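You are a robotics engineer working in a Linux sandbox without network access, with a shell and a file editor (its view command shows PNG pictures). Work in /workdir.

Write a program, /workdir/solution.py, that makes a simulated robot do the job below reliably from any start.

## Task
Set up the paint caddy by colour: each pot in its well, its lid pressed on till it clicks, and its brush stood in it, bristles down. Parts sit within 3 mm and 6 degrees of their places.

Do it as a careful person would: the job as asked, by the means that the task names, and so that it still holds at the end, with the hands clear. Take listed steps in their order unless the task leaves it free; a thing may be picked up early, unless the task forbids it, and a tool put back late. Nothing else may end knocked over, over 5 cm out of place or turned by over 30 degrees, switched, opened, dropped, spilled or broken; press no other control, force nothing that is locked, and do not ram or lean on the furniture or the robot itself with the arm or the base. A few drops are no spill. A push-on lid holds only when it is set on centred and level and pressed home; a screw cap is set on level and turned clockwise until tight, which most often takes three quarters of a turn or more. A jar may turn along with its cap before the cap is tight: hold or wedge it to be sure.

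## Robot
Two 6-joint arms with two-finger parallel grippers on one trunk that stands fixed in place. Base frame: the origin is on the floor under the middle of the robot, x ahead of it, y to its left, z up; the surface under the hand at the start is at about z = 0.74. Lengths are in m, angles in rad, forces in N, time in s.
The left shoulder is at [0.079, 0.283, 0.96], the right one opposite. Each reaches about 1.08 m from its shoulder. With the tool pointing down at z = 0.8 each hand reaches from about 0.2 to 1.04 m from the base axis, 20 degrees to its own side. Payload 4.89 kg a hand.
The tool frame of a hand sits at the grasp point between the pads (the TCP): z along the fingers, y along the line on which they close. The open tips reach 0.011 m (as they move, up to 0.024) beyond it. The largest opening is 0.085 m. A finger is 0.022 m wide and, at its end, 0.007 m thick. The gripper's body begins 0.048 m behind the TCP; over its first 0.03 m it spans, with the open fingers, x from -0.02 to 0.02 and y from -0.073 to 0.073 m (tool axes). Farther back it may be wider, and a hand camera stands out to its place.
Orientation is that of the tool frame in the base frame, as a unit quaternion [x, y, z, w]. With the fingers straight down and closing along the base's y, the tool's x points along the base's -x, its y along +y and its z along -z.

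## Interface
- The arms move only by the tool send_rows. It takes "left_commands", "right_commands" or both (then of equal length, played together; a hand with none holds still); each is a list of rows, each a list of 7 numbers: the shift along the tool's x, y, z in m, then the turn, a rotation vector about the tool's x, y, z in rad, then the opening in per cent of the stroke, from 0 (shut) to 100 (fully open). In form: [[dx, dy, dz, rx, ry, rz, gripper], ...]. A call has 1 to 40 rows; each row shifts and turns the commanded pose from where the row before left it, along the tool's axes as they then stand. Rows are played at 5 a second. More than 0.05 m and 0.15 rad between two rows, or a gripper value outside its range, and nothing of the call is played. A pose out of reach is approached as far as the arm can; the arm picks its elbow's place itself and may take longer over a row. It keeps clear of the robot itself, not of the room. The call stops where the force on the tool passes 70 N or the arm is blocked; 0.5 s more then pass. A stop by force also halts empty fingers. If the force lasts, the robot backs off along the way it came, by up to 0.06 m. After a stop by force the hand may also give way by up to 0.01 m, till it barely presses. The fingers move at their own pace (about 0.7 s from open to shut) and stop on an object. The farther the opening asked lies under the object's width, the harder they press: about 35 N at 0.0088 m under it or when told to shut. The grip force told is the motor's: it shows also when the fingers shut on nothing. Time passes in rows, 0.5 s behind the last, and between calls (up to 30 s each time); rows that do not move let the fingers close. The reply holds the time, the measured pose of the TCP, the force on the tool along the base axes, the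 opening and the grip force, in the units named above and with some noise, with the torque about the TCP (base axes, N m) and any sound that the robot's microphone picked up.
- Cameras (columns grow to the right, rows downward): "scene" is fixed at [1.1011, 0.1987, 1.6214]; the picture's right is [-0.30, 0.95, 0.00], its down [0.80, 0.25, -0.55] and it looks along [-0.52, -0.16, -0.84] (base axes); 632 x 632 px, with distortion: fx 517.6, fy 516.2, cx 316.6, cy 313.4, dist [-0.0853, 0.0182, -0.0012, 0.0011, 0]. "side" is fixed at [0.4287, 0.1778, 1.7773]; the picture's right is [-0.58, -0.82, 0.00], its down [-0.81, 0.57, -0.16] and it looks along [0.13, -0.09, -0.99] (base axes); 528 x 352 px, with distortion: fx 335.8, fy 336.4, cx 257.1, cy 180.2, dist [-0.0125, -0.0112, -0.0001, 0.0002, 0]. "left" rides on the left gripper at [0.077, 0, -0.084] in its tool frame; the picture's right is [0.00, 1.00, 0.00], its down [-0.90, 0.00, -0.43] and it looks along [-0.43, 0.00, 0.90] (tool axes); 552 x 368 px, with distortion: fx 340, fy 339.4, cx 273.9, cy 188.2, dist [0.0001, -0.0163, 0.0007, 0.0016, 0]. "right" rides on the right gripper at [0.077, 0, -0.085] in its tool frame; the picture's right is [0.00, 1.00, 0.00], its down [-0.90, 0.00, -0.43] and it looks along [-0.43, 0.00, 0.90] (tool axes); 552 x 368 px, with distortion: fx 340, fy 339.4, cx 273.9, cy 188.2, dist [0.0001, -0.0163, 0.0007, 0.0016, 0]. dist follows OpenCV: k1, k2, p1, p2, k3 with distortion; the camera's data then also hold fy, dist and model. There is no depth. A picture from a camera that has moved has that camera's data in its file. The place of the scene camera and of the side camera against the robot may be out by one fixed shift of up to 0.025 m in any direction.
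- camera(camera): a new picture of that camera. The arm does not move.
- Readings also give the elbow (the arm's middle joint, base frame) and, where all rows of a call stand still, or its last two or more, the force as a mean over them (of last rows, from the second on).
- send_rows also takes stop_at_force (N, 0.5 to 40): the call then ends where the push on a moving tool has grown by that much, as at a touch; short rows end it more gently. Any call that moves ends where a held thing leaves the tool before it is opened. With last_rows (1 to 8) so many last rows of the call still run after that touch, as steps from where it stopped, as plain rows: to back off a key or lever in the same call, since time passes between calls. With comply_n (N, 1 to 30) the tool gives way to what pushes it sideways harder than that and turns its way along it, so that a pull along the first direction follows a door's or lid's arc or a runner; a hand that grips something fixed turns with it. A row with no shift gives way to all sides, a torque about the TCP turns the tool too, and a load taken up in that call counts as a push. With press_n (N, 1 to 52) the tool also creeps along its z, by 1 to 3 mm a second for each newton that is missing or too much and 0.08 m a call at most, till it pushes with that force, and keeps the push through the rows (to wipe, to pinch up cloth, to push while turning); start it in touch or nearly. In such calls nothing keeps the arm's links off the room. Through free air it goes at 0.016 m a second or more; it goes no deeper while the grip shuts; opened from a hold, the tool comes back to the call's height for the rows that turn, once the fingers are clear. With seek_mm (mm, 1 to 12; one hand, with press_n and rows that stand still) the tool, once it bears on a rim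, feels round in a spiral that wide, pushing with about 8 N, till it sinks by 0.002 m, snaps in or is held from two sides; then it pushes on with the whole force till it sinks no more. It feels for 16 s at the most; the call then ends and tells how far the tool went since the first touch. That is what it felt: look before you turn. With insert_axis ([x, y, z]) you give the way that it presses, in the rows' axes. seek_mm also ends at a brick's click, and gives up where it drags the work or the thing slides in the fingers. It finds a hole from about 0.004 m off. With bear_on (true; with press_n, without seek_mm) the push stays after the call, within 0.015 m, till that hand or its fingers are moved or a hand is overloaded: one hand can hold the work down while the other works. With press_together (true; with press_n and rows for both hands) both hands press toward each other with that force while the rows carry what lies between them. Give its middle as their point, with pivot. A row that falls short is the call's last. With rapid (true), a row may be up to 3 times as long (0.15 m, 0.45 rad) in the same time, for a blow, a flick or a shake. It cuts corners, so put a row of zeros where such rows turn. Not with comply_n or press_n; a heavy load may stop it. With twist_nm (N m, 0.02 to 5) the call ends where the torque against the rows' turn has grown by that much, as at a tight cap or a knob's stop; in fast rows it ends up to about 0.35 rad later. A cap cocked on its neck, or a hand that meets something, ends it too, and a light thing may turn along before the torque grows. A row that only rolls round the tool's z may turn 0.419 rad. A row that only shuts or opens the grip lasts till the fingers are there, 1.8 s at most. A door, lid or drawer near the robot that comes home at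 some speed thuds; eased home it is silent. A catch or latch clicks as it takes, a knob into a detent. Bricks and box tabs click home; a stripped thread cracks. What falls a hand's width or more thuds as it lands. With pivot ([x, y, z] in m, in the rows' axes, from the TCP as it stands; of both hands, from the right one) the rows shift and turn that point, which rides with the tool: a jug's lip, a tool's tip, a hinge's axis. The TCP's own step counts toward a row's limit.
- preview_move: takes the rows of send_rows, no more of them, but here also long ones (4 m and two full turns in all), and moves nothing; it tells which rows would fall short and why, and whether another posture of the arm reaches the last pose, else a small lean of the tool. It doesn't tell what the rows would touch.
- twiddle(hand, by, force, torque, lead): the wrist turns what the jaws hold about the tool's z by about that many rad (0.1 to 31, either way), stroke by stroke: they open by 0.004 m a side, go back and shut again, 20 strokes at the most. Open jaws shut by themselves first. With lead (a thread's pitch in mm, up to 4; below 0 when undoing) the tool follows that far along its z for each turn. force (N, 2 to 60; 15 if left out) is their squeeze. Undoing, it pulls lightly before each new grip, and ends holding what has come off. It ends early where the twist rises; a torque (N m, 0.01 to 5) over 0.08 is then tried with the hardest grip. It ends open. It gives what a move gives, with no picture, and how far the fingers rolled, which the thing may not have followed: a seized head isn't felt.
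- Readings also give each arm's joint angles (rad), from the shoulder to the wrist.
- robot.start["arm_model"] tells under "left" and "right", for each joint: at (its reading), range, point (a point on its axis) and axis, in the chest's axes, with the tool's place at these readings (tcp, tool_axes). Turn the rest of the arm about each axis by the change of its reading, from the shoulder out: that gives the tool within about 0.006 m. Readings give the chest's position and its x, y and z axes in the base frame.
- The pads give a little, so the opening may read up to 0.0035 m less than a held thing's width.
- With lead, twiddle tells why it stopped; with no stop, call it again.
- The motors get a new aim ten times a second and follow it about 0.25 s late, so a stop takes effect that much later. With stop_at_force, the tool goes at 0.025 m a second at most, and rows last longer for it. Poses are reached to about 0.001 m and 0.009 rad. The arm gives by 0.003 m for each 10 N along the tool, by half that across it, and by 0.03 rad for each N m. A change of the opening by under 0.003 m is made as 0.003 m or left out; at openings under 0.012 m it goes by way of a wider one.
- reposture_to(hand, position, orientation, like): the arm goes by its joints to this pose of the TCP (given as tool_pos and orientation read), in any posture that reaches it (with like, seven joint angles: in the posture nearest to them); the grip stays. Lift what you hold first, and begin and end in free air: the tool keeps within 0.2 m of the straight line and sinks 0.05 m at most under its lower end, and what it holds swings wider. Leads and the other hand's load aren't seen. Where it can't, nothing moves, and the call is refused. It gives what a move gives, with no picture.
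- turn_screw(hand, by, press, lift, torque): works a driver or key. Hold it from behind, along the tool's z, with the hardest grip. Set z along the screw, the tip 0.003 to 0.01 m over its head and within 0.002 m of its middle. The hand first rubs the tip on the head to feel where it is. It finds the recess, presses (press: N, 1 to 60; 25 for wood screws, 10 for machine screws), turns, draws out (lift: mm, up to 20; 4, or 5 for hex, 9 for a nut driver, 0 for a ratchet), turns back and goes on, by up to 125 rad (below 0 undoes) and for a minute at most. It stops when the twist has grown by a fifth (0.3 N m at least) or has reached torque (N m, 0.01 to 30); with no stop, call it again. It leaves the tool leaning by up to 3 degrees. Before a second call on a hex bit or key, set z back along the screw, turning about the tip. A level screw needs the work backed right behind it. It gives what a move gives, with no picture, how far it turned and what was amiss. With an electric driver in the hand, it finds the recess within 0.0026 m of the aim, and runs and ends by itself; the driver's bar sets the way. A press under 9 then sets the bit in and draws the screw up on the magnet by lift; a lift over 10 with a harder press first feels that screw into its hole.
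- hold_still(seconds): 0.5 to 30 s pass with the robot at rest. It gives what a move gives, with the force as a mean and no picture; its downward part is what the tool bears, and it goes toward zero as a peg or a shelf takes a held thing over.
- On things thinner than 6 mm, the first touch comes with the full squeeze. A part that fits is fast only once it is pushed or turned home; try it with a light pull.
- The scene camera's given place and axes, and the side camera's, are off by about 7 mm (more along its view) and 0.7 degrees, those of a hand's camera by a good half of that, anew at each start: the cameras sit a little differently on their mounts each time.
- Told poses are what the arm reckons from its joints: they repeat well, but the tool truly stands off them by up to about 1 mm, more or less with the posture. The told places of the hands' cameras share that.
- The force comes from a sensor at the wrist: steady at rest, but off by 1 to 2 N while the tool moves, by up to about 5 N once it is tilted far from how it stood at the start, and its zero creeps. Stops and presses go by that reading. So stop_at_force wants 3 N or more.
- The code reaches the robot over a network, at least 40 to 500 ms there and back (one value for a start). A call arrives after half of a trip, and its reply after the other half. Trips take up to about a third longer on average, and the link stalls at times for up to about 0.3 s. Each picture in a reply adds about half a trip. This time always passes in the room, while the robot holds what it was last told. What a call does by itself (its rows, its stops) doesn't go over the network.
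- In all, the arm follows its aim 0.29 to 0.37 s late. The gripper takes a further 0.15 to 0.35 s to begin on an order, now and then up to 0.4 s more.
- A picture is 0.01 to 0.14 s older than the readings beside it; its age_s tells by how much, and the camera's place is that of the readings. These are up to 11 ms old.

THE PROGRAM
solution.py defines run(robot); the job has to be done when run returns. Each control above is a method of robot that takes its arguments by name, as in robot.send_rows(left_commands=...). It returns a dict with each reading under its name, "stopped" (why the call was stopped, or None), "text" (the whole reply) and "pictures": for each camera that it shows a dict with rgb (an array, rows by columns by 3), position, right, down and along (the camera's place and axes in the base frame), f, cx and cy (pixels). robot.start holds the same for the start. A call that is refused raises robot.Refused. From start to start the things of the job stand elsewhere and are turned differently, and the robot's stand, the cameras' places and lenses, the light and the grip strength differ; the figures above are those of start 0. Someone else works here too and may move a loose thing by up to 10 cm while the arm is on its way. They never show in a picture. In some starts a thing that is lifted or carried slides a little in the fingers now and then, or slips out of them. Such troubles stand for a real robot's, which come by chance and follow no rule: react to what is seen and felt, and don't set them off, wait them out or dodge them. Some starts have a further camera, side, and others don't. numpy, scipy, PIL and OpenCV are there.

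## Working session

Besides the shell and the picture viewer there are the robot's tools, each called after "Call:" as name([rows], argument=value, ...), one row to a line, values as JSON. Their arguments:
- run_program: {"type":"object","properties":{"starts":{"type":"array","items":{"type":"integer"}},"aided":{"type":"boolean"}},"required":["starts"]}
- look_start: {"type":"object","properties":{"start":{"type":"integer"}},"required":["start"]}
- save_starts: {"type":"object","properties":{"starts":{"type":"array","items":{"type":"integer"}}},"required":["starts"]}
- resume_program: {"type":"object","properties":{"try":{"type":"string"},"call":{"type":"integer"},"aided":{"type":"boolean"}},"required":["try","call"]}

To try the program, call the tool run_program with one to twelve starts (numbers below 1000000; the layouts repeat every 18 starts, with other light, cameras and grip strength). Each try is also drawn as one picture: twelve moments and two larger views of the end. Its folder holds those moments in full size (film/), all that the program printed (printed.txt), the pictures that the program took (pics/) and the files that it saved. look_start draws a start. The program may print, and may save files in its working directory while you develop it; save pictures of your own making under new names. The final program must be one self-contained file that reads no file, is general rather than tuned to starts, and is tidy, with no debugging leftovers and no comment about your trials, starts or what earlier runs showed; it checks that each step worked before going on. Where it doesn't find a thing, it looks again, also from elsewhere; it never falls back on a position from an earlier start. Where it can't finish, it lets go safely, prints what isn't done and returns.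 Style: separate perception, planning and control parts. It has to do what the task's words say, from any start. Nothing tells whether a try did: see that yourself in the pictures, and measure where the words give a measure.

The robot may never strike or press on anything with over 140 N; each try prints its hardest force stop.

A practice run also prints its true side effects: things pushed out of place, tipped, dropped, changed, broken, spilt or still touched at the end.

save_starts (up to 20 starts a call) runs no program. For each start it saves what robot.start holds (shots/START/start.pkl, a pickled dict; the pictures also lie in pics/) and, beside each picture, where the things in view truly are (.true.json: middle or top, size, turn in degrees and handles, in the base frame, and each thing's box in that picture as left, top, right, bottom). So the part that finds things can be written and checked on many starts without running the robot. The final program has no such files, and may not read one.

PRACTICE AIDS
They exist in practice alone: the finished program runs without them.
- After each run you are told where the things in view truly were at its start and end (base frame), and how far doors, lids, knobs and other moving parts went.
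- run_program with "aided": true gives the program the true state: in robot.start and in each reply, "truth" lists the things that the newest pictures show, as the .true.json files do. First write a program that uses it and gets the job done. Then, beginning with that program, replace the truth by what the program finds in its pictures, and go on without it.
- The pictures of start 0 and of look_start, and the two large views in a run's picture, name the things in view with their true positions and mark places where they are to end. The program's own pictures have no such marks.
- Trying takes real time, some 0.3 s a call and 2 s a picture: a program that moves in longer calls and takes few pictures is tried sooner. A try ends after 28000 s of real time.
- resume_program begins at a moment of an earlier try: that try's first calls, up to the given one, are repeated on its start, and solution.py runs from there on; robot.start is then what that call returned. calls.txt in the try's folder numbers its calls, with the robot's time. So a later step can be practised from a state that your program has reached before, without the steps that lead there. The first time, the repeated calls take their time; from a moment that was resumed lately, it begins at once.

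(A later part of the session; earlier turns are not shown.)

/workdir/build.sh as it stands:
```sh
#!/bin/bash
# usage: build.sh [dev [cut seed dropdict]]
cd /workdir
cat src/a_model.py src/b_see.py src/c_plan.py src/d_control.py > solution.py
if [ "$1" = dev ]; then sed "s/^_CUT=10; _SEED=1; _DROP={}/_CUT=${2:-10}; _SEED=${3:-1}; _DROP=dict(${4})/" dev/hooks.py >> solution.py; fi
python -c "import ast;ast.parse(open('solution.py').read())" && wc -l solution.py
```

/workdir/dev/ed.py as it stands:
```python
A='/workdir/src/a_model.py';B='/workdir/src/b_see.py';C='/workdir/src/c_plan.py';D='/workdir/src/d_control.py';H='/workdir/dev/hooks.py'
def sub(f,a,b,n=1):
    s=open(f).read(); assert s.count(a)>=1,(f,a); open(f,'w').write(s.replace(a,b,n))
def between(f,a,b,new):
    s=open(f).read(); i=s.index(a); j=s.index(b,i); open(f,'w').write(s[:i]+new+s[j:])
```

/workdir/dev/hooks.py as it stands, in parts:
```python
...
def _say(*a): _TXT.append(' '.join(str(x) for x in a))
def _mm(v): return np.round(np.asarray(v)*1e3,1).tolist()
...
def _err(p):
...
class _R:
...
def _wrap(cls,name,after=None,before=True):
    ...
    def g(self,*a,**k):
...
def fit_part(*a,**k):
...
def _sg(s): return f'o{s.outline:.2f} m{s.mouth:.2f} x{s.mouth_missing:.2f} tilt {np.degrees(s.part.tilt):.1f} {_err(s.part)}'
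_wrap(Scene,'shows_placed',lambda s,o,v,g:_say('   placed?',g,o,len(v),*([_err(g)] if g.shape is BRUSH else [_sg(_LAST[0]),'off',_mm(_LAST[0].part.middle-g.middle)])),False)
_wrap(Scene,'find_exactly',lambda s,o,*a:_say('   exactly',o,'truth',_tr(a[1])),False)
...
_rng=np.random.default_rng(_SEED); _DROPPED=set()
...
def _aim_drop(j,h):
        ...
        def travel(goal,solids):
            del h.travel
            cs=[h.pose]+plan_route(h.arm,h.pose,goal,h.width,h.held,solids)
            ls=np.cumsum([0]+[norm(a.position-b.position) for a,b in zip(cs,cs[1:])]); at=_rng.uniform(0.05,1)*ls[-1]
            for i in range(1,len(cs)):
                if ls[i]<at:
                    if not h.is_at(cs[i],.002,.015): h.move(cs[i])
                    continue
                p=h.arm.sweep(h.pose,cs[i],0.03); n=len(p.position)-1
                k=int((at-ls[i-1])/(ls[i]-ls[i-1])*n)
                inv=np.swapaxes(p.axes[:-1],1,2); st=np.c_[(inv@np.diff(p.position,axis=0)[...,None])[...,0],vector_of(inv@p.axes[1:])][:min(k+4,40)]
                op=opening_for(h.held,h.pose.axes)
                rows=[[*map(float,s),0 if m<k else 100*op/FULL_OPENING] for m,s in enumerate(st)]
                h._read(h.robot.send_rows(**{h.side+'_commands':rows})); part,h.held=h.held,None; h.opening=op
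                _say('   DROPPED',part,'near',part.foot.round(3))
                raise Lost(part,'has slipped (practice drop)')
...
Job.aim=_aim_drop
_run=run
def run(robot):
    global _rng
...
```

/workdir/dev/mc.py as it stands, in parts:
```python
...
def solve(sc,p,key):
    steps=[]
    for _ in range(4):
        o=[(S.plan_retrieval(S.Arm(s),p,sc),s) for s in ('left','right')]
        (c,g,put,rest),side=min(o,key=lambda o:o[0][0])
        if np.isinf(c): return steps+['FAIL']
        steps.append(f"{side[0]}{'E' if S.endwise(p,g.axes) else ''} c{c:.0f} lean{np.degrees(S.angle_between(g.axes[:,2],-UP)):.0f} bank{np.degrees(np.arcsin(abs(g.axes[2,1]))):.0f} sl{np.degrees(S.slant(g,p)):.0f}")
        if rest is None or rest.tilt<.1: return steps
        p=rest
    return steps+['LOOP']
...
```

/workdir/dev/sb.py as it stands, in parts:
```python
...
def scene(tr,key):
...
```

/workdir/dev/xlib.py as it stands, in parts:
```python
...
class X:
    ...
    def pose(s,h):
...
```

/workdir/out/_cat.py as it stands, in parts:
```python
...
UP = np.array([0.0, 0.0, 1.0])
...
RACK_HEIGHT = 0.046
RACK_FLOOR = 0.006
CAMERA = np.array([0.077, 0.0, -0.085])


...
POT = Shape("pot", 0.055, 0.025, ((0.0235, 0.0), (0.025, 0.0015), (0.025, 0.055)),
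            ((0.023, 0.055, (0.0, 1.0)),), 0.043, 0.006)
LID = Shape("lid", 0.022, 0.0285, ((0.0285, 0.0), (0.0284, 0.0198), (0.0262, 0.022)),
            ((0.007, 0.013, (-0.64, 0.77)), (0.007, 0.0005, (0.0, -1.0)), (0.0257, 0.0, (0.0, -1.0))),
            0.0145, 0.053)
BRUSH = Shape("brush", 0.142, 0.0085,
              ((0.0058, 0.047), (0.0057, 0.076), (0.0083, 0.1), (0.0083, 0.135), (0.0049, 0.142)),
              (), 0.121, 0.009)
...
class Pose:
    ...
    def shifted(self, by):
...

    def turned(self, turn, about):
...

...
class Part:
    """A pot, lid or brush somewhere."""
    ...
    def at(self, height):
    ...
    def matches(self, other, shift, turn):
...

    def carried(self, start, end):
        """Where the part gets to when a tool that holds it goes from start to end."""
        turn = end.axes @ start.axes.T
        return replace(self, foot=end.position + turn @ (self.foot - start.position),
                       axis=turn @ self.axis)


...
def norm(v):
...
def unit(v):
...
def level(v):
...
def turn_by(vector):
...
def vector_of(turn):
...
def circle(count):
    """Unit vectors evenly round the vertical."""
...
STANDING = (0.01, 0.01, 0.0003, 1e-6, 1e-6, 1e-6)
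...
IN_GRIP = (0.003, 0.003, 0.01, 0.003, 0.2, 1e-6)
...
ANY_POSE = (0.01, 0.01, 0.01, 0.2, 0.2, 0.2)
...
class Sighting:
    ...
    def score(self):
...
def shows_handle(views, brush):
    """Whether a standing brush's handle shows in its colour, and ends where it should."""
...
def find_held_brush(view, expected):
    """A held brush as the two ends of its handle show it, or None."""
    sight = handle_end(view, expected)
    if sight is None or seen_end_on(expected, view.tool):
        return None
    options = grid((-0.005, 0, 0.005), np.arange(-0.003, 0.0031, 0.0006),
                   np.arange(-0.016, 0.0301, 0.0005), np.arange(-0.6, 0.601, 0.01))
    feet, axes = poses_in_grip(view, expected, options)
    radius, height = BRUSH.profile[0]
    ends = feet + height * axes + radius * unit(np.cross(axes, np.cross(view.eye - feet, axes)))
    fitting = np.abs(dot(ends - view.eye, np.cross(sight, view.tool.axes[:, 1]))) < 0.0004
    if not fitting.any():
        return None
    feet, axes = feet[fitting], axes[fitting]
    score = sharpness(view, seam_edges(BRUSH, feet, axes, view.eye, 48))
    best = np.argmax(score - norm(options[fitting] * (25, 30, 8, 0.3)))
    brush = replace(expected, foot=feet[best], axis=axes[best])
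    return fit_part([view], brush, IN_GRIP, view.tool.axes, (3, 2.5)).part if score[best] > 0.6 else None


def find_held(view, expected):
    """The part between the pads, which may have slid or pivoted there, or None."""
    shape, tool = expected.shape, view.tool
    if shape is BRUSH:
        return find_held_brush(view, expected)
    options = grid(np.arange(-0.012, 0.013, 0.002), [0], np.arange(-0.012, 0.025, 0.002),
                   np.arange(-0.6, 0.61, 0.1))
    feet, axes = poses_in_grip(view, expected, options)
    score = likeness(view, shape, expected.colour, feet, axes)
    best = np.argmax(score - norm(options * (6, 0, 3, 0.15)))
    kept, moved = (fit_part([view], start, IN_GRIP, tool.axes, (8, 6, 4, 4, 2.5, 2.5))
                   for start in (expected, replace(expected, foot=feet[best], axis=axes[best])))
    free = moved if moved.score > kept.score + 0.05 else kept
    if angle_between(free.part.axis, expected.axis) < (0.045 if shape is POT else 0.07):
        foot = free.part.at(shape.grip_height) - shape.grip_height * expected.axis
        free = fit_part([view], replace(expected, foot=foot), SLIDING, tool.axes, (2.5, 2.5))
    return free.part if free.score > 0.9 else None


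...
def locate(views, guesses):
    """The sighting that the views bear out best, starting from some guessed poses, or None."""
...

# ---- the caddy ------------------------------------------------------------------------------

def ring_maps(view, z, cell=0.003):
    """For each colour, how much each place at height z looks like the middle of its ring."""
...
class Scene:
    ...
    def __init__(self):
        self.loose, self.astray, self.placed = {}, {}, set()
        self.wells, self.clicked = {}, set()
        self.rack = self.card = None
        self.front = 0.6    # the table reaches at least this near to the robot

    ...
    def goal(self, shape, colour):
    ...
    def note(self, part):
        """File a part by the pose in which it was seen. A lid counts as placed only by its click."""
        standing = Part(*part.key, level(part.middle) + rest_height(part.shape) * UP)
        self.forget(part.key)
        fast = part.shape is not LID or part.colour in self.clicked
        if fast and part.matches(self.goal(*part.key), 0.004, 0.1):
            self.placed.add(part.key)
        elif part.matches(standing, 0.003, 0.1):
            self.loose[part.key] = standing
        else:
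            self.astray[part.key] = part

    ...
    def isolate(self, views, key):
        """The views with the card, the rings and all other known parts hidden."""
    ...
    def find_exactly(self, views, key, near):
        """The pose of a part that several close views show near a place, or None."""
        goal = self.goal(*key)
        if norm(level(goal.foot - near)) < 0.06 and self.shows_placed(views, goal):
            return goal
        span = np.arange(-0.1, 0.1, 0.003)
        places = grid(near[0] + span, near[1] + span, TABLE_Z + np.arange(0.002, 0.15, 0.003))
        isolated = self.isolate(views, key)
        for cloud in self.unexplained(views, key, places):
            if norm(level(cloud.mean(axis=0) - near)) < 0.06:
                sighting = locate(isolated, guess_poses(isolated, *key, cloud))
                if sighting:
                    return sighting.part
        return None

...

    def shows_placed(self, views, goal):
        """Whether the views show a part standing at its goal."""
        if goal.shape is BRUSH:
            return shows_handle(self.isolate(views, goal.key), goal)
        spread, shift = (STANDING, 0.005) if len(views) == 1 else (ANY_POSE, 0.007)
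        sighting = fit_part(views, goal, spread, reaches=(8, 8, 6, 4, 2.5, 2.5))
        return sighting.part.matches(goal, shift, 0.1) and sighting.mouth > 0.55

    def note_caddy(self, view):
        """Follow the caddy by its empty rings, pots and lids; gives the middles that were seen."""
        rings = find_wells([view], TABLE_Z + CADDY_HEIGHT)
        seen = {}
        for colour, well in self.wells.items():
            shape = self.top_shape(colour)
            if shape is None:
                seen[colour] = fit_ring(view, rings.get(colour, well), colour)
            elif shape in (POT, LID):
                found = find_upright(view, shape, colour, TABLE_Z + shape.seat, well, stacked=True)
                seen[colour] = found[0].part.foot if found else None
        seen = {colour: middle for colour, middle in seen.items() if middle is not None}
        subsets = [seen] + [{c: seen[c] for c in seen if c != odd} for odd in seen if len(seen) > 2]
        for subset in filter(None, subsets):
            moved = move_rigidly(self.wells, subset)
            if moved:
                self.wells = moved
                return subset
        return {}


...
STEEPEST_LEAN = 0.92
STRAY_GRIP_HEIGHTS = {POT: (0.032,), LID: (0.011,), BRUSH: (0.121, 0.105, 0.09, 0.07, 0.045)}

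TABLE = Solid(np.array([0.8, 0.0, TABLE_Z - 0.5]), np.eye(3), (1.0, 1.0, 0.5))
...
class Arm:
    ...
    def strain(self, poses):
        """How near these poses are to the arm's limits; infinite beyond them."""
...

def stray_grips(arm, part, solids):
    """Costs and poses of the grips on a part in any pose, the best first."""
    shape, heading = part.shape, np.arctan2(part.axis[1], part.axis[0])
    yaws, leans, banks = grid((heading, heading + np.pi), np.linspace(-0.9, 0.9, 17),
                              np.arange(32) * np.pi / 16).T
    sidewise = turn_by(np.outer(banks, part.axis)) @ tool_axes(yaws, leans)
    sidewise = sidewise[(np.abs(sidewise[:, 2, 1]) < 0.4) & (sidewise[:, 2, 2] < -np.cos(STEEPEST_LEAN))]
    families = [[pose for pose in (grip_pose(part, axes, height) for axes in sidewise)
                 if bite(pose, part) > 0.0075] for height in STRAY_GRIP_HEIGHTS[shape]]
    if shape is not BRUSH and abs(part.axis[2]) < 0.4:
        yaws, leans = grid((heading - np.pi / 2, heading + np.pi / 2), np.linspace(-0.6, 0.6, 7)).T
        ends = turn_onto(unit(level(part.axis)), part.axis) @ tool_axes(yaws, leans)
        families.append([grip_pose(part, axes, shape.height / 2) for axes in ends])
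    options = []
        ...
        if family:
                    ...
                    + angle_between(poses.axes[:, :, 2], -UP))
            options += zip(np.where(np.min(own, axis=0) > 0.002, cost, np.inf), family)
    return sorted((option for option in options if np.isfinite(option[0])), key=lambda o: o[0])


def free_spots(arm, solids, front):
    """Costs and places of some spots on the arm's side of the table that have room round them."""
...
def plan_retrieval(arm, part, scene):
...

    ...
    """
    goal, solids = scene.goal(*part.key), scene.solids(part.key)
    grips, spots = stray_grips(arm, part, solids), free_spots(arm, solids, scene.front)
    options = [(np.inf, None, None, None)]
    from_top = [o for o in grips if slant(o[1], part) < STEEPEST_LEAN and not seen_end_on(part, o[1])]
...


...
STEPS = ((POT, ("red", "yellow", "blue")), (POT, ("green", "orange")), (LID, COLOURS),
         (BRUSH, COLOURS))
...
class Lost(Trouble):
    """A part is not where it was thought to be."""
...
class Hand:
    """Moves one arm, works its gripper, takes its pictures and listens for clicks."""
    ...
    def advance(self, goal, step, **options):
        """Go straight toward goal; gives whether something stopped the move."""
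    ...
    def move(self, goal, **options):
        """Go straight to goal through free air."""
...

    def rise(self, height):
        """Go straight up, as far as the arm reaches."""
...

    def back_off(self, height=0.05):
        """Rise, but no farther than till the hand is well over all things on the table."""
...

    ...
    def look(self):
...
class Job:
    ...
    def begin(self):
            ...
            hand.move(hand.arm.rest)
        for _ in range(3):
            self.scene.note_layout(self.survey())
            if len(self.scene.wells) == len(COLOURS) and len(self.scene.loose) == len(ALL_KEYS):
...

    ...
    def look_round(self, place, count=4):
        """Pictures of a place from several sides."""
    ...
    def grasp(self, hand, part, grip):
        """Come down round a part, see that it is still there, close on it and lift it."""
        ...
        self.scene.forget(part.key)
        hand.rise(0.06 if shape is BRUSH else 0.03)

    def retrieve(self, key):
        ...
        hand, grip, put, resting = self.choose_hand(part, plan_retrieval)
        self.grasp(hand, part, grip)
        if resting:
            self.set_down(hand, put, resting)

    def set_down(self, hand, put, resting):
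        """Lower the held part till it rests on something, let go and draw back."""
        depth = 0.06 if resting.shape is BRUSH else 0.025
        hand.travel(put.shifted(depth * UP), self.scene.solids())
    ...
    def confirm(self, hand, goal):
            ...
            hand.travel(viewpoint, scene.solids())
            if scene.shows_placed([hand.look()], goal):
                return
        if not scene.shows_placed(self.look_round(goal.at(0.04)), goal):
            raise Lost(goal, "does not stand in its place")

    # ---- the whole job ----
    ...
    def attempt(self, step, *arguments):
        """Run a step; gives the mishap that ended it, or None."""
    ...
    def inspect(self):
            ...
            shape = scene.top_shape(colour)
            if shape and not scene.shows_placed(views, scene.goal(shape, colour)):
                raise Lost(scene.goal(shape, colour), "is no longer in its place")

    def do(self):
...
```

View /workdir/out/m.png

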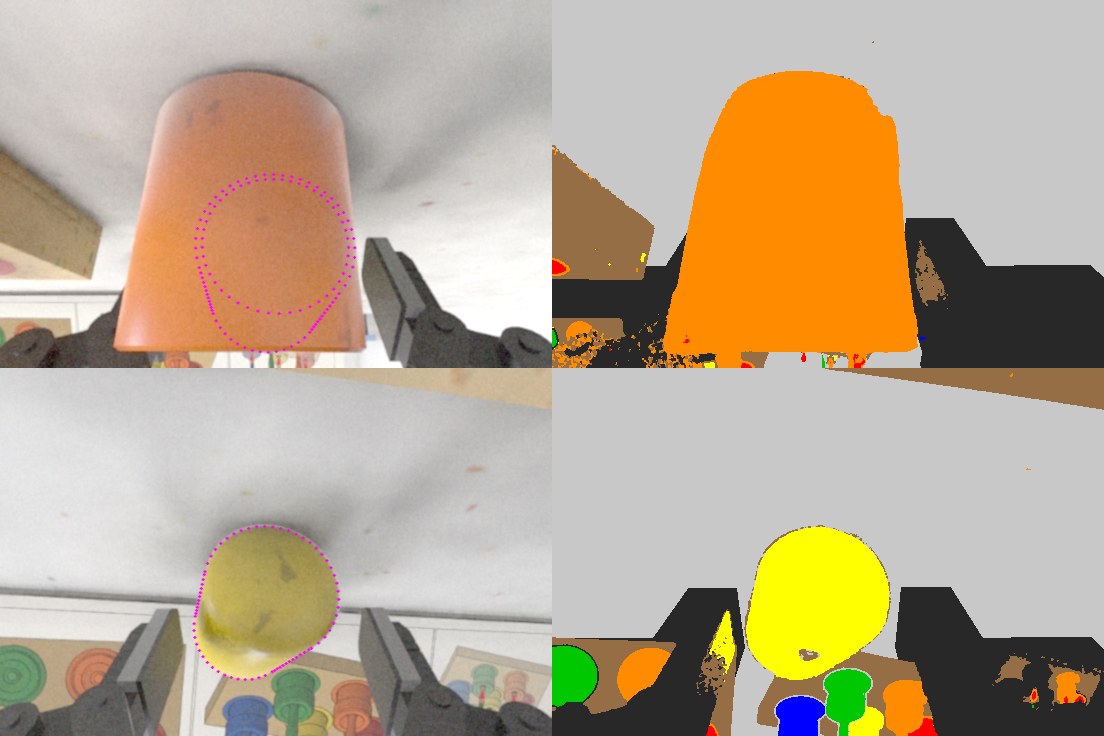

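```bash
cd /workdir; cp -r src src_v3b; cd dev; python - <<'E'
from ed import *
# held brush prior
between(B,'''    best = np.argmax(score - norm(options[fitting] * (25, 30, 8, 0.3)))''','''

def find_held(view''','''    best = np.argmax(score - 0.3 * np.tanh(norm(options[fitting] * (200, 50, 30, 10))))
    if score[best] < 0.6:
        return None
    brush = replace(expected, foot=feet[best], axis=axes[best])
    return fit_part([view], brush, IN_GRIP, view.tool.axes, (3, 2.5)).part
''')
# brush in its lid
sub(A,'''RACK_FLOOR = 0.006
''','''RACK_FLOOR = 0.006
HOLE_HEIGHT = 0.057  # how far up a brush passes through its lid
''')
sub(B,'''

# ---- the caddy ------''','''

def find_in_lid(views, goal):
    """A brush that stands through its lid's hole, or None. Its lean takes several views to tell."""
    brush = goal
    if len(views) > 1:
        axes = unit(UP + np.vstack([0 * UP, 0.1 * circle(6)]))
        feet = goal.at(HOLE_HEIGHT) - HOLE_HEIGHT * axes
        sighting = locate(views, [Part(*goal.key, foot, axis) for foot, axis in zip(feet, axes)])
        if sighting and sighting.part.matches(goal, 0.009, 0.3):
            brush = sighting.part
    return brush if shows_handle(views, brush) else None


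# ---- the caddy ------''')
between(B,'''    def shows_placed(self''','''    def note_caddy''','''    def find_in_place(self, views, goal):
        """A part as the views show it standing at its goal, or None."""
        if goal.shape is BRUSH:
            return find_in_lid(self.isolate(views, goal.key), goal)
        spread, shift = (STANDING, 0.005) if len(views) == 1 else (ANY_POSE, 0.007)
        sighting = fit_part(views, goal, spread, reaches=(8, 8, 6, 4, 2.5, 2.5))
        return goal if sighting.part.matches(goal, shift, 0.1) and sighting.mouth > 0.55 else None

''')
sub(B,'''        if norm(level(goal.foot - near)) < 0.06 and self.shows_placed(views, goal):
            return goal
''','''        in_place = norm(level(goal.foot - near)) < 0.06 and self.find_in_place(views, goal)
        if in_place:
            return in_place
''')
sub(B,'''        if fast and part.matches(self.goal(*part.key), 0.004, 0.1):
''','''        if fast and part.sits_at(self.goal(*part.key)):
''')
sub(A,'''    def carried(self, start, end):''','''    def sits_at(self, goal):
        """Whether the part stands upright with its top where the goal's is."""
        miss = self.at(self.shape.height) - goal.at(self.shape.height)
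        return norm(level(miss)) < 0.0043 and abs(miss[2]) < 0.004 and self.tilt < 0.1

    def carried(self, start, end):''')
sub(B,'''        self.rack = self.card = None
''','''        self.failed_grips = []
        self.rack = self.card = None
''')
# confirm / inspect
sub(D,'''            if scene.shows_placed([hand.look()], goal):
                return
        if not scene.shows_placed(self.look_round(goal.at(0.04)), goal):
            raise Lost(goal, "does not stand in its place")
''','''            if scene.find_in_place([hand.look()], goal):
                return
        self.check(self.look_round(goal.at(0.04)), goal)

    def check(self, views, goal):
        part = self.scene.find_in_place(views, goal)
        if part is None or not part.sits_at(goal):
            raise Lost(goal, "does not stand right in its place")
''')
sub(D,'''            if shape and not scene.shows_placed(views, scene.goal(shape, colour)):
                raise Lost(scene.goal(shape, colour), "is no longer in its place")
''','''            if shape:
                self.attempt(self.check, views, scene.goal(shape, colour))
''')
sub(D,'''        for _ in range(3):
            for shape, colours in STEPS:''','''        for _ in range(4):
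            for shape, colours in STEPS:''')
between(D,'''    def rise(self, height):''','''    def back_off''','''    def rise(self, height, direction=UP):
        """Go straight up, as far as the arm reaches."""
        poses = self.pose.shifted(np.outer(np.linspace(0, height, 12), direction))
        self.move(poses[max(np.isfinite(self.arm.strain(poses)).sum(), 2) - 1])

''')
sub(D,'''        hand.rise(0.06 if shape is BRUSH else 0.03)
''','''        hand.rise(0.06 if shape is BRUSH else 0.03, part.axis if part.tilt < 0.3 else UP)
''')
sub(D,'''        self.grasp(hand, part, grip)
        if resting:
''','''        try:
            self.grasp(hand, part, grip)
        except Trouble:
            self.scene.failed_grips.append(grip)
            raise
        if resting:
''')
sub(C,'''def stray_grips(arm, part, solids):
    """Costs and poses of the grips on a part in any pose, the best first."""''','''def stray_grips(arm, part, solids, failed):
    """Costs and poses of the grips on a part in any pose: the best first, failed ones last."""''')
sub(C,'''            options += zip(np.where(np.min(own''','''            for pose in failed:
                cost += 25 * ((norm(poses.position - pose.position) < 0.02)
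                              & (norm(vector_of(poses.axes @ pose.axes.T)) < 0.45))
            options += zip(np.where(np.min(own''')
sub(C,'''    grips, spots = stray_grips(arm, part, solids), free_spots(arm, solids, scene.front)
''','''    grips = stray_grips(arm, part, solids, scene.failed_grips)
    spots = free_spots(arm, solids, scene.front)
''')
sub(C,'''STRAY_GRIP_HEIGHTS = {POT: (0.032,), LID: (0.011,), BRUSH: (0.121, 0.105, 0.09, 0.07, 0.045)}''','''STRAY_GRIP_HEIGHTS = {POT: (0.032,), LID: (0.011,),
                      BRUSH: (0.121, 0.105, 0.09, 0.07, 0.045, 0.025, 0.138, 0.008)}''')
sub(H,"_wrap(Scene,'shows_placed',lambda s,o,v,g:_say('   placed?',g,o,len(v),*([_err(g)] if g.shape is BRUSH","_wrap(Scene,'find_in_place',lambda s,o,v,g:_say('   placed?',g,bool(o),len(v),*([_err(g),'top',o and _mm(o.at(.142)-g.at(.142))] if g.shape is BRUSH")
E
grep -n "shows_placed" ../src/*.py hooks.py; (time python mc.py brush 1 36) 2>&1 | cut -c1-150
```

```text
0 blue   [ 0.66 -0.14] [1. 0.] gap   1 l c23 lean0 bank0 sl90 | l c3 lean52 bank0 sl38 5s
1 blue   [ 0.65 -0.15] [0.5 0.9] gap   1 l c23 lean0 bank0 sl90 | l c3 lean52 bank0 sl38 5s
2 orange [ 0.9  -0.26] [-0.1 -1. ] gap   1 r c36 lean11 bank11 sl90 | r c3 lean45 bank0 sl45 3s
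3 yellow [ 0.68 -0.22] [-0.  1.] gap   5 r c21 lean0 bank0 sl90 | r c3 lean52 bank0 sl38 5s
4 green  [0.69 0.02] [0.3 1. ] gap   0 l c12 lean52 bank0 sl38 2s
5 yellow [ 0.81 -0.2 ] [ 0.2 -1. ] gap   1 r c23 lean6 bank0 sl96 | r c3 lean52 bank0 sl38 5s
6 orange [ 0.86 -0.13] [ 0.2 -1. ] gap   0 r c23 lean0 bank0 sl90 | r c3 lean45 bank0 sl45 5s
7 orange [ 0.65 -0.29] [-1.  -0.1] gap  73 l c3 lean52 bank0 sl38 2s
8 red    [0.76 0.05] [1.  0.1] gap   0 FAIL 1s
9 yellow [ 0.86 -0.13] [-0.8 -0.6] gap   0 r c25 lean6 bank0 sl84 | r c3 lean52 bank0 sl38 4s
10 red    [ 0.8  -0.21] [-0.1  1. ] gap  33 r c21 lean0 bank0 sl90 | r c3 lean45 bank0 sl45 5s
11 orange [ 0.73 -0.21] [-0.7 -0.7] gap   0 r c3 lean52 bank0 sl38 2s
12 red    [ 0.82 -0.04] [1.  0.2] gap   0 FAIL 1s
13 red    [1.   0.25] [ 1.  -0.3] gap 254 l c21 lean39 bank0 sl129 | l c3 lean52 bank0 sl38 4s
14 red    [ 0.8  -0.04] [0.7 0.7] gap   0 r c23 lean6 bank0 sl96 | r c3 lean45 bank0 sl45 5s
15 blue   [ 0.61 -0.17] [ 1.  -0.1] gap   1 r c28 lean0 bank0 sl90 | r c3 lean52 bank0 sl38 5s
16 orange [ 0.69 -0.09] [ 1.  -0.1] gap  58 r c7 lean39 bank0 sl51 2s
17 blue   [ 0.83 -0.09] [-0.1  1. ] gap   1 r c32 lean0 bank0 sl90 | r c3 lean45 bank0 sl45 4s
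0 yellow [ 0.81 -0.1 ] [-0.9 -0.4] gap   0 r c24 lean0 bank0 sl90 | r c3 lean52 bank0 sl38 5s
1 green  [ 0.65 -0.15] [0.9 0.5] gap  25 l c23 lean0 bank0 sl90 | l c3 lean52 bank0 sl38 5s
2 red    [ 0.86 -0.19] [-1. -0.] gap   1 l c7 lean52 bank0 sl38 2s
3 red    [ 0.9  -0.23] [-0.6  0.8] gap   0 r c31 lean13 bank0 sl77 | r c3 lean52 bank0 sl38 3s
4 blue   [ 0.71 -0.12] [-0.4 -0.9] gap   0 r c11 lean52 bank0 sl38 2s
5 yellow [ 0.83 -0.3 ] [ 0.1 -1. ] gap   1 FAIL 1s
6 green  [ 0.79 -0.26] [-1.  -0.2] gap   0 l c4 lean52 bank0 sl38 2s
7 yellow [ 0.71 -0.12] [0.5 0.8] gap  15 l c6 lean39 bank0 sl51 2s
8 blue   [ 0.65 -0.03] [-1.  0.] gap  13 l c3 lean52 bank0 sl38 1s
9 yellow [ 0.78 -0.17] [-0.2 -1. ] gap   6 r c24 lean13 bank11 sl96 | r c3 lean52 bank0 sl38 5s
10 green  [ 0.87 -0.13] [-0.2  1. ] gap   1 r c24 lean0 bank0 sl90 | r c3 lean52 bank0 sl38 4s
11 orange [ 0.75 -0.23] [-0.4 -0.9] gap   1 FAIL 1s
12 yellow [ 0.82 -0.15] [-1.  -0.3] gap   1 l c3 lean52 bank0 sl38 2s
13 yellow [ 0.83 -0.11] [0.6 0.8] gap   1 r c21 lean6 bank0 sl96 | r c3 lean52 bank0 sl38 5s
14 orange [ 0.89 -0.23] [ 0.4 -0.9] gap   1 r c33 lean13 bank11 sl84 | r c3 lean52 bank0 sl38 4s
15 green  [ 0.83 -0.26] [ 0.8 -0.6] gap   7 r c21 lean6 bank0 sl96 | r c3 lean52 bank0 sl38 4s
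16 blue   [ 0.77 -0.06] [ 0.6 -0.8] gap   0 l c22 lean19 bank0 sl109 | l c3 lean52 bank0 sl38 5s
17 red    [ 0.78 -0.3 ] [-1.   0.2] gap   2 r c4 lean39 bank0 sl51 1s

real	2m15.140s
user	2m13.920s
sys	0m0.084s
```

```bash
cd /workdir/dev; python - <<'E'
from ed import *
sub(H,"at=_rng.uniform(0.05,1)*ls[-1]","at=_rng.uniform(0.05,_DROP.get('upto',1))*ls[-1]")
sub(H,"_run=run\n",'''_release=Hand.release; _TILTED=set()
def _release_tilt(h):
    p=h.held
    if p.shape is BRUSH and p.tilt<.2 and p.key not in _TILTED and _rng.random()<_DROP.get('tilt',0):
        a=_rng.uniform(0,6.3); th=_rng.uniform(.06,.14)
        h.move(h.pose.shifted(.004*UP)); h.move(h.pose.turned(turn_by(th*np.array([np.cos(a),np.sin(a),0])),h.held.at(.053)))
        h.advance(h.pose.shifted(-.006*UP),.0012,stop_at_force=4)
        _say('   TILTED',p,round(np.degrees(th),1))
    if p.shape is BRUSH and p.tilt<.2: _TILTED.add(p.key)
    _release(h)
Hand.release=_release_tilt
_run=run
''')
E
cd ..; ./build.sh dev 25 3 "tilt=.5"
```

```text
2206 solution.py
```

Call:
run_program(starts=[68,69,70,71], aided=true)

```text
start 68: the program ran to its end; ended at 1511 s after 835 calls; force stops 0; side effects: none; picture: runs/021_start68/film.png
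truly, at the start (base frame, m): paint caddy middle [0.846, 0.099, 0.753], turned -18.0 degrees; red paint pot middle [0.672, 0.284, 0.767], turned -177.0 degrees; red chubby brush middle [0.95, -0.278, 0.817], turned -76.0 degrees; yellow paint pot middle [0.901, 0.474, 0.767], turned -171.0 degrees; yellow chubby brush middle [0.919, -0.15, 0.817], turned -76.0 degrees; blue paint pot middle [0.704, -0.141, 0.767], turned -84.0 degrees; blue chubby brush middle [0.94, -0.235, 0.817], turned -76.0 degrees; orange paint pot middle [0.853, 0.268, 0.767], turned -93.0 degrees; orange chubby brush middle [0.96, -0.321, 0.817], turned -76.0 degrees; green paint pot middle [0.753, 0.361, 0.767], turned 173.0 degrees; green chubby brush middle [0.929, -0.193, 0.817], turned -76.0 degrees; red funnel lid middle [0.804, -0.244, 0.751], turned -122.0 degrees; yellow funnel lid middle [0.787, -0.097, 0.751], turned -97.0 degrees; blue funnel lid middle [0.988, 0.286, 0.751], turned -68.0 degrees; orange funnel lid middle [0.667, -0.24, 0.751], turned 101.0 degrees; green funnel lid middle [0.672, 0.444, 0.751], turned 48.0 degrees
truly, at the end (base frame, m): paint caddy middle [0.846, 0.099, 0.753], turned -18.0 degrees; red paint pot middle [0.774, 0.162, 0.773], turned 176.0 degrees; red chubby brush middle [0.773, 0.163, 0.821], turned -152.0 degrees; yellow paint pot middle [0.858, 0.134, 0.773], turned 167.0 degrees; yellow chubby brush middle [0.858, 0.134, 0.821], turned 23.0 degrees; blue paint pot middle [0.941, 0.107, 0.773], turned -70.0 degrees; blue chubby brush middle [0.94, 0.107, 0.821], turned -61.0 degrees; orange paint pot middle [0.792, 0.077, 0.773], turned -109.0 degrees; orange chubby brush middle [0.796, 0.075, 0.82], turned -117.0 degrees; green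 paint pot middle [0.877, 0.049, 0.773], turned 151.0 degrees; green chubby brush middle [0.876, 0.049, 0.821], turned -91.0 degrees; red funnel lid middle [0.774, 0.162, 0.804], turned -78.0 degrees; yellow funnel lid middle [0.858, 0.134, 0.804], turned -82.0 degrees; blue funnel lid middle [0.941, 0.107, 0.804], turned -83.0 degrees; orange funnel lid middle [0.792, 0.077, 0.804], turned 123.0 degrees; green funnel lid middle [0.877, 0.049, 0.804], turned 19.0 degrees
Setback: the green brush does not stand right in its place.
Setback: the red brush does not stand right in its place.
Setback: the yellow brush does not stand right in its place.
Setback: the orange brush does not stand right in its place.
Setback: the orange brush is no longer between the fingers.
Setback: the red brush is no longer between the fingers.
Setback: the orange brush does not stand right in its place.
Setback: the orange brush is no longer between the fingers.
Setback: the orange brush does not stand right in its place.
Setback: the orange brush is no longer between the fingers.
Setback: the orange brush does not stand right in its place.
Not done: orange brush.
calls 835 robot time 1510.5 cpu 112

start 69: the program ran to its end; ended at 926 s after 527 calls; force stops 0; side effects: none; picture: runs/021_start69/film.png
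truly, at the start (base frame, m): paint caddy middle [0.715, -0.1, 0.753], turned 158.0 degrees; red paint pot middle [0.51, 0.028, 0.767], turned 176.0 degrees; red chubby brush middle [0.873, -0.407, 0.817], turned -115.0 degrees; yellow paint pot middle [0.831, 0.238, 0.767], turned 87.0 degrees; yellow chubby brush middle [0.93, -0.288, 0.817], turned -115.0 degrees; blue paint pot middle [0.52, -0.333, 0.767], turned -108.0 degrees; blue chubby brush middle [0.892, -0.368, 0.817], turned -115.0 degrees; orange paint pot middle [0.592, 0.088, 0.767], turned -40.0 degrees; orange chubby brush middle [0.854, -0.447, 0.817], turned -115.0 degrees; green paint pot middle [0.707, 0.237, 0.767], turned 63.0 degrees; green chubby brush middle [0.911, -0.328, 0.817], turned -115.0 degrees; red funnel lid middle [0.722, -0.453, 0.751], turned 111.0 degrees; yellow funnel lid middle [0.678, -0.288, 0.751], turned 84.0 degrees; blue funnel lid middle [0.73, 0.125, 0.751], turned -165.0 degrees; orange funnel lid middle [0.536, -0.433, 0.751], turned 120.0 degrees; green funnel lid middle [0.508, 0.239, 0.751], turned 23.0 degrees
truly, at the end (base frame, m): paint caddy middle [0.715, -0.1, 0.753], turned 158.0 degrees; red paint pot middle [0.783, -0.167, 0.773], turned 154.0 degrees; red chubby brush middle [0.783, -0.168, 0.821], turned -168.0 degrees; yellow paint pot middle [0.702, -0.135, 0.773], turned 65.0 degrees; yellow chubby brush middle [0.701, -0.134, 0.821], turned -160.0 degrees; blue paint pot middle [0.62, -0.101, 0.773], turned -86.0 degrees; blue chubby brush middle [0.62, -0.1, 0.821], turned -93.0 degrees; orange paint pot middle [0.771, -0.08, 0.773], turned -93.0 degrees; orange chubby brush middle [0.771, -0.079, 0.821], turned -93.0 degrees; green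 paint pot middle [0.688, -0.049, 0.773], turned 41.0 degrees; green chubby brush middle [0.687, -0.049, 0.821], turned -153.0 degrees; red funnel lid middle [0.783, -0.167, 0.804], turned 133.0 degrees; yellow funnel lid middle [0.702, -0.135, 0.804], turned 99.0 degrees; blue funnel lid middle [0.62, -0.101, 0.804], turned -174.0 degrees; orange funnel lid middle [0.771, -0.08, 0.804], turned 173.0 degrees; green funnel lid middle [0.688, -0.049, 0.804], turned -1.0 degrees
The caddy is set up.
calls 527 robot time 925.6 cpu 37

start 70: the program ran to its end; ended at 1242 s after 764 calls; force stops 1, the hardest at 77 N; side effects: none; picture: runs/021_start70/film.png
truly, at the start (base frame, m): paint caddy middle [0.624, 0.123, 0.753], turned -87.0 degrees; red paint pot middle [0.559, 0.325, 0.767], turned 151.0 degrees; red chubby brush middle [0.77, -0.255, 0.817], turned -116.0 degrees; yellow paint pot middle [0.842, 0.41, 0.767], turned 68.0 degrees; yellow chubby brush middle [0.829, -0.137, 0.817], turned -116.0 degrees; blue paint pot middle [0.524, -0.105, 0.767], turned -108.0 degrees; blue chubby brush middle [0.79, -0.215, 0.817], turned -116.0 degrees; orange paint pot middle [0.751, 0.339, 0.767], turned -99.0 degrees; orange chubby brush middle [0.75, -0.294, 0.817], turned -116.0 degrees; green paint pot middle [0.685, 0.427, 0.767], turned -94.0 degrees; green chubby brush middle [0.809, -0.176, 0.817], turned -116.0 degrees; red funnel lid middle [0.649, -0.234, 0.751], turned 166.0 degrees; yellow funnel lid middle [0.627, -0.113, 0.751], turned 58.0 degrees; blue funnel lid middle [0.77, 0.182, 0.751], turned -5.0 degrees; orange funnel lid middle [0.549, -0.291, 0.751], turned 13.0 degrees; green funnel lid middle [0.65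, 0.313, 0.751], turned -74.0 degrees
truly, at the end (base frame, m): paint caddy middle [0.624, 0.123, 0.753], turned -87.0 degrees; red paint pot middle [0.657, 0.213, 0.773], turned 136.0 degrees; red chubby brush middle [0.657, 0.214, 0.821], turned 154.0 degrees; yellow paint pot middle [0.662, 0.126, 0.773], turned 46.0 degrees; yellow chubby brush middle [0.662, 0.126, 0.821], turned -139.0 degrees; blue paint pot middle [0.666, 0.036, 0.773], turned -97.0 degrees; blue chubby brush middle [0.667, 0.037, 0.821], turned -146.0 degrees; orange paint pot middle [0.584, 0.164, 0.773], turned -124.0 degrees; orange chubby brush middle [0.588, 0.163, 0.82], turned -74.0 degrees; green paint pot middle [0.588, 0.077, 0.773], turned -131.0 degrees; green chubby brush middle [0.588, 0.077, 0.821], turned -94.0 degrees; red funnel lid middle [0.657, 0.213, 0.804], turned -164.0 degrees; yellow funnel lid middle [0.662, 0.126, 0.804], turned 65.0 degrees; blue funnel lid middle [0.666, 0.036, 0.804], turned -20.0 degrees; orange funnel lid middle [0.584, 0.164, 0.804], turned 47.0 degrees; green funnel lid middle [0.588, 0.077, 0.804], turned -10.0 degrees
Setback: the orange brush does not stand right in its place.
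Setback: the orange brush is no longer between the fingers.
Setback: the left hand has met something on its way.
Setback: the red brush does not stand right in its place.
Setback: the orange brush does not stand right in its place.
Setback: the orange brush does not stand right in its place.
Setback: the orange brush does not stand right in its place.
Setback: the orange brush does not stand right in its place.
Not done: orange brush.
calls 764 robot time 1241.6 cpu 79

start 71: the program ran to its end; ended at 1210 s after 666 calls; force stops 0; side effects: none; picture: runs/021_start71/film.png
truly, at the start (base frame, m): paint caddy middle [0.672, -0.074, 0.753], turned -4.0 degrees; red paint pot middle [0.62, 0.1, 0.767], turned 122.0 degrees; red chubby brush middle [0.862, -0.379, 0.817], turned -104.0 degrees; yellow paint pot middle [0.89, 0.242, 0.767], turned -164.0 degrees; yellow chubby brush middle [0.895, -0.251, 0.817], turned -104.0 degrees; blue paint pot middle [0.6, -0.274, 0.767], turned -86.0 degrees; blue chubby brush middle [0.873, -0.337, 0.817], turned -104.0 degrees; orange paint pot middle [0.718, 0.094, 0.767], turned -72.0 degrees; orange chubby brush middle [0.851, -0.422, 0.817], turned -104.0 degrees; green paint pot middle [0.672, 0.252, 0.767], turned -176.0 degrees; green chubby brush middle [0.884, -0.294, 0.817], turned -104.0 degrees; red funnel lid middle [0.72, -0.379, 0.751], turned -111.0 degrees; yellow funnel lid middle [0.721, -0.25, 0.751], turned -2.0 degrees; blue funnel lid middle [0.831, 0.095, 0.751], turned -32.0 degrees; orange funnel lid middle [0.598, -0.395, 0.751], turned -57.0 degrees; green funnel lid middle [0.591, 0.253, 0.751], turned -83.0 degrees
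truly, at the end (base frame, m): paint caddy middle [0.673, -0.074, 0.753], turned -4.0 degrees; red paint pot middle [0.588, -0.031, 0.773], turned 107.0 degrees; red chubby brush middle [0.586, -0.031, 0.821], turned 128.0 degrees; yellow paint pot middle [0.676, -0.037, 0.773], turned 164.0 degrees; yellow chubby brush middle [0.677, -0.036, 0.821], turned -82.0 degrees; blue paint pot middle [0.764, -0.044, 0.773], turned -71.0 degrees; blue chubby brush middle [0.763, -0.044, 0.821], turned -165.0 degrees; orange paint pot middle [0.627, -0.109, 0.773], turned -86.0 degrees; orange chubby brush middle [0.626, -0.108, 0.821], turned -156.0 degrees; green paint pot middle [0.715, -0.115, 0.773], turned 155.0 degrees; green chubby brush middle [0.714, -0.115, 0.821], turned -91.0 degrees; red funnel lid middle [0.588, -0.031, 0.804], turned -104.0 degrees; yellow funnel lid middle [0.676, -0.037, 0.804], turned -1.0 degrees; blue funnel lid middle [0.764, -0.044, 0.804], turned -39.0 degrees; orange funnel lid middle [0.627, -0.109, 0.805], turned -26.0 degrees; green funnel lid middle [0.715, -0.115, 0.804], turned -90.0 degrees
Setback: the green brush does not stand right in its place.
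Setback: the red brush does not stand right in its place.
Setback: the green brush does not stand right in its place.
Setback: the red brush is no longer between the fingers.
Setback: the red brush is no longer between the fingers.
The caddy is set up.
calls 666 robot time 1209.4 cpu 79
```

```bash
cd /workdir; ls; ls runs | tail -12; wc -l src/*.py; cat dev/drops.sh dev/tr.sh; cat dev/fin.py
```

```text
build.sh
dev
out
pics
runs
shots
solution.py
src
src_v1
src_v3a
src_v3b
start0
020_start60
020_start61
020_start62
020_start63
020_start64
020_start65
020_start66
020_start67
021_start68
021_start69
021_start70
021_start71
  247 src/a_model.py
  944 src/b_see.py
  380 src/c_plan.py
  513 src/d_control.py
 2084 total
#!/bin/bash
for r in "$@"; do echo "== $r"; grep -E "DROPPED|PRINT|noted|retrieval|exactly None" /workdir/runs/$r/trace.txt | grep -v "practice drop" | sed -e 's/exactly None.*truth/  none; truth/' -e 's/PRINT Setback:/  !/' | uniq | cut -c1-130; done
#!/bin/bash
# compact trace: skip survey internals and plain moves
awk '/^survey/{s=1;print} /^   endsurvey/{s=0;next} !s' /workdir/runs/$1/trace.txt | grep -v -E "^  #.* cam [a-z]*$" | grep -E -v "^  #[0-9]+ t[0-9]+ [lr] n[0-9]+ d[0-9.]+ g[0-9]+  pos .* [0-9.]+ $" | grep -v -E "stop_at_force': 5\} pos .* [0-9.]+ $" | sed -e "s/stopped in row \([0-9]*\) ([a-z]* hand):/STOP r\1/" -e "s/{'stop_at_force': \([0-9]*\)}/sf\1/" | cut -c1-${2:-150}
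from load import *
import os
for r in sorted(os.listdir('/workdir/runs')):
    if not r.startswith(sys.argv[1]): continue
    tr=pickle.load(open(f'/workdir/runs/{r}/views.pkl','rb'))[-1]['truth']
    if not tr: continue
    w=true_wells(tr); out=[]
    for sh,z in (('pot',.773),('lid',.804),('brush',.821)):
        ts=[tr[f'{c} {NAME[sh]}'] for c in W]
        d=[np.linalg.norm(np.array(t['centre'])-np.r_[w[c][:2],z])*1e3 for c,t in zip(W,ts)]
        out.append(f"{sh} {max(d):.1f}mm {max(t['tilt'] for t in ts)}deg")
    print(r,' | '.join(out))
```

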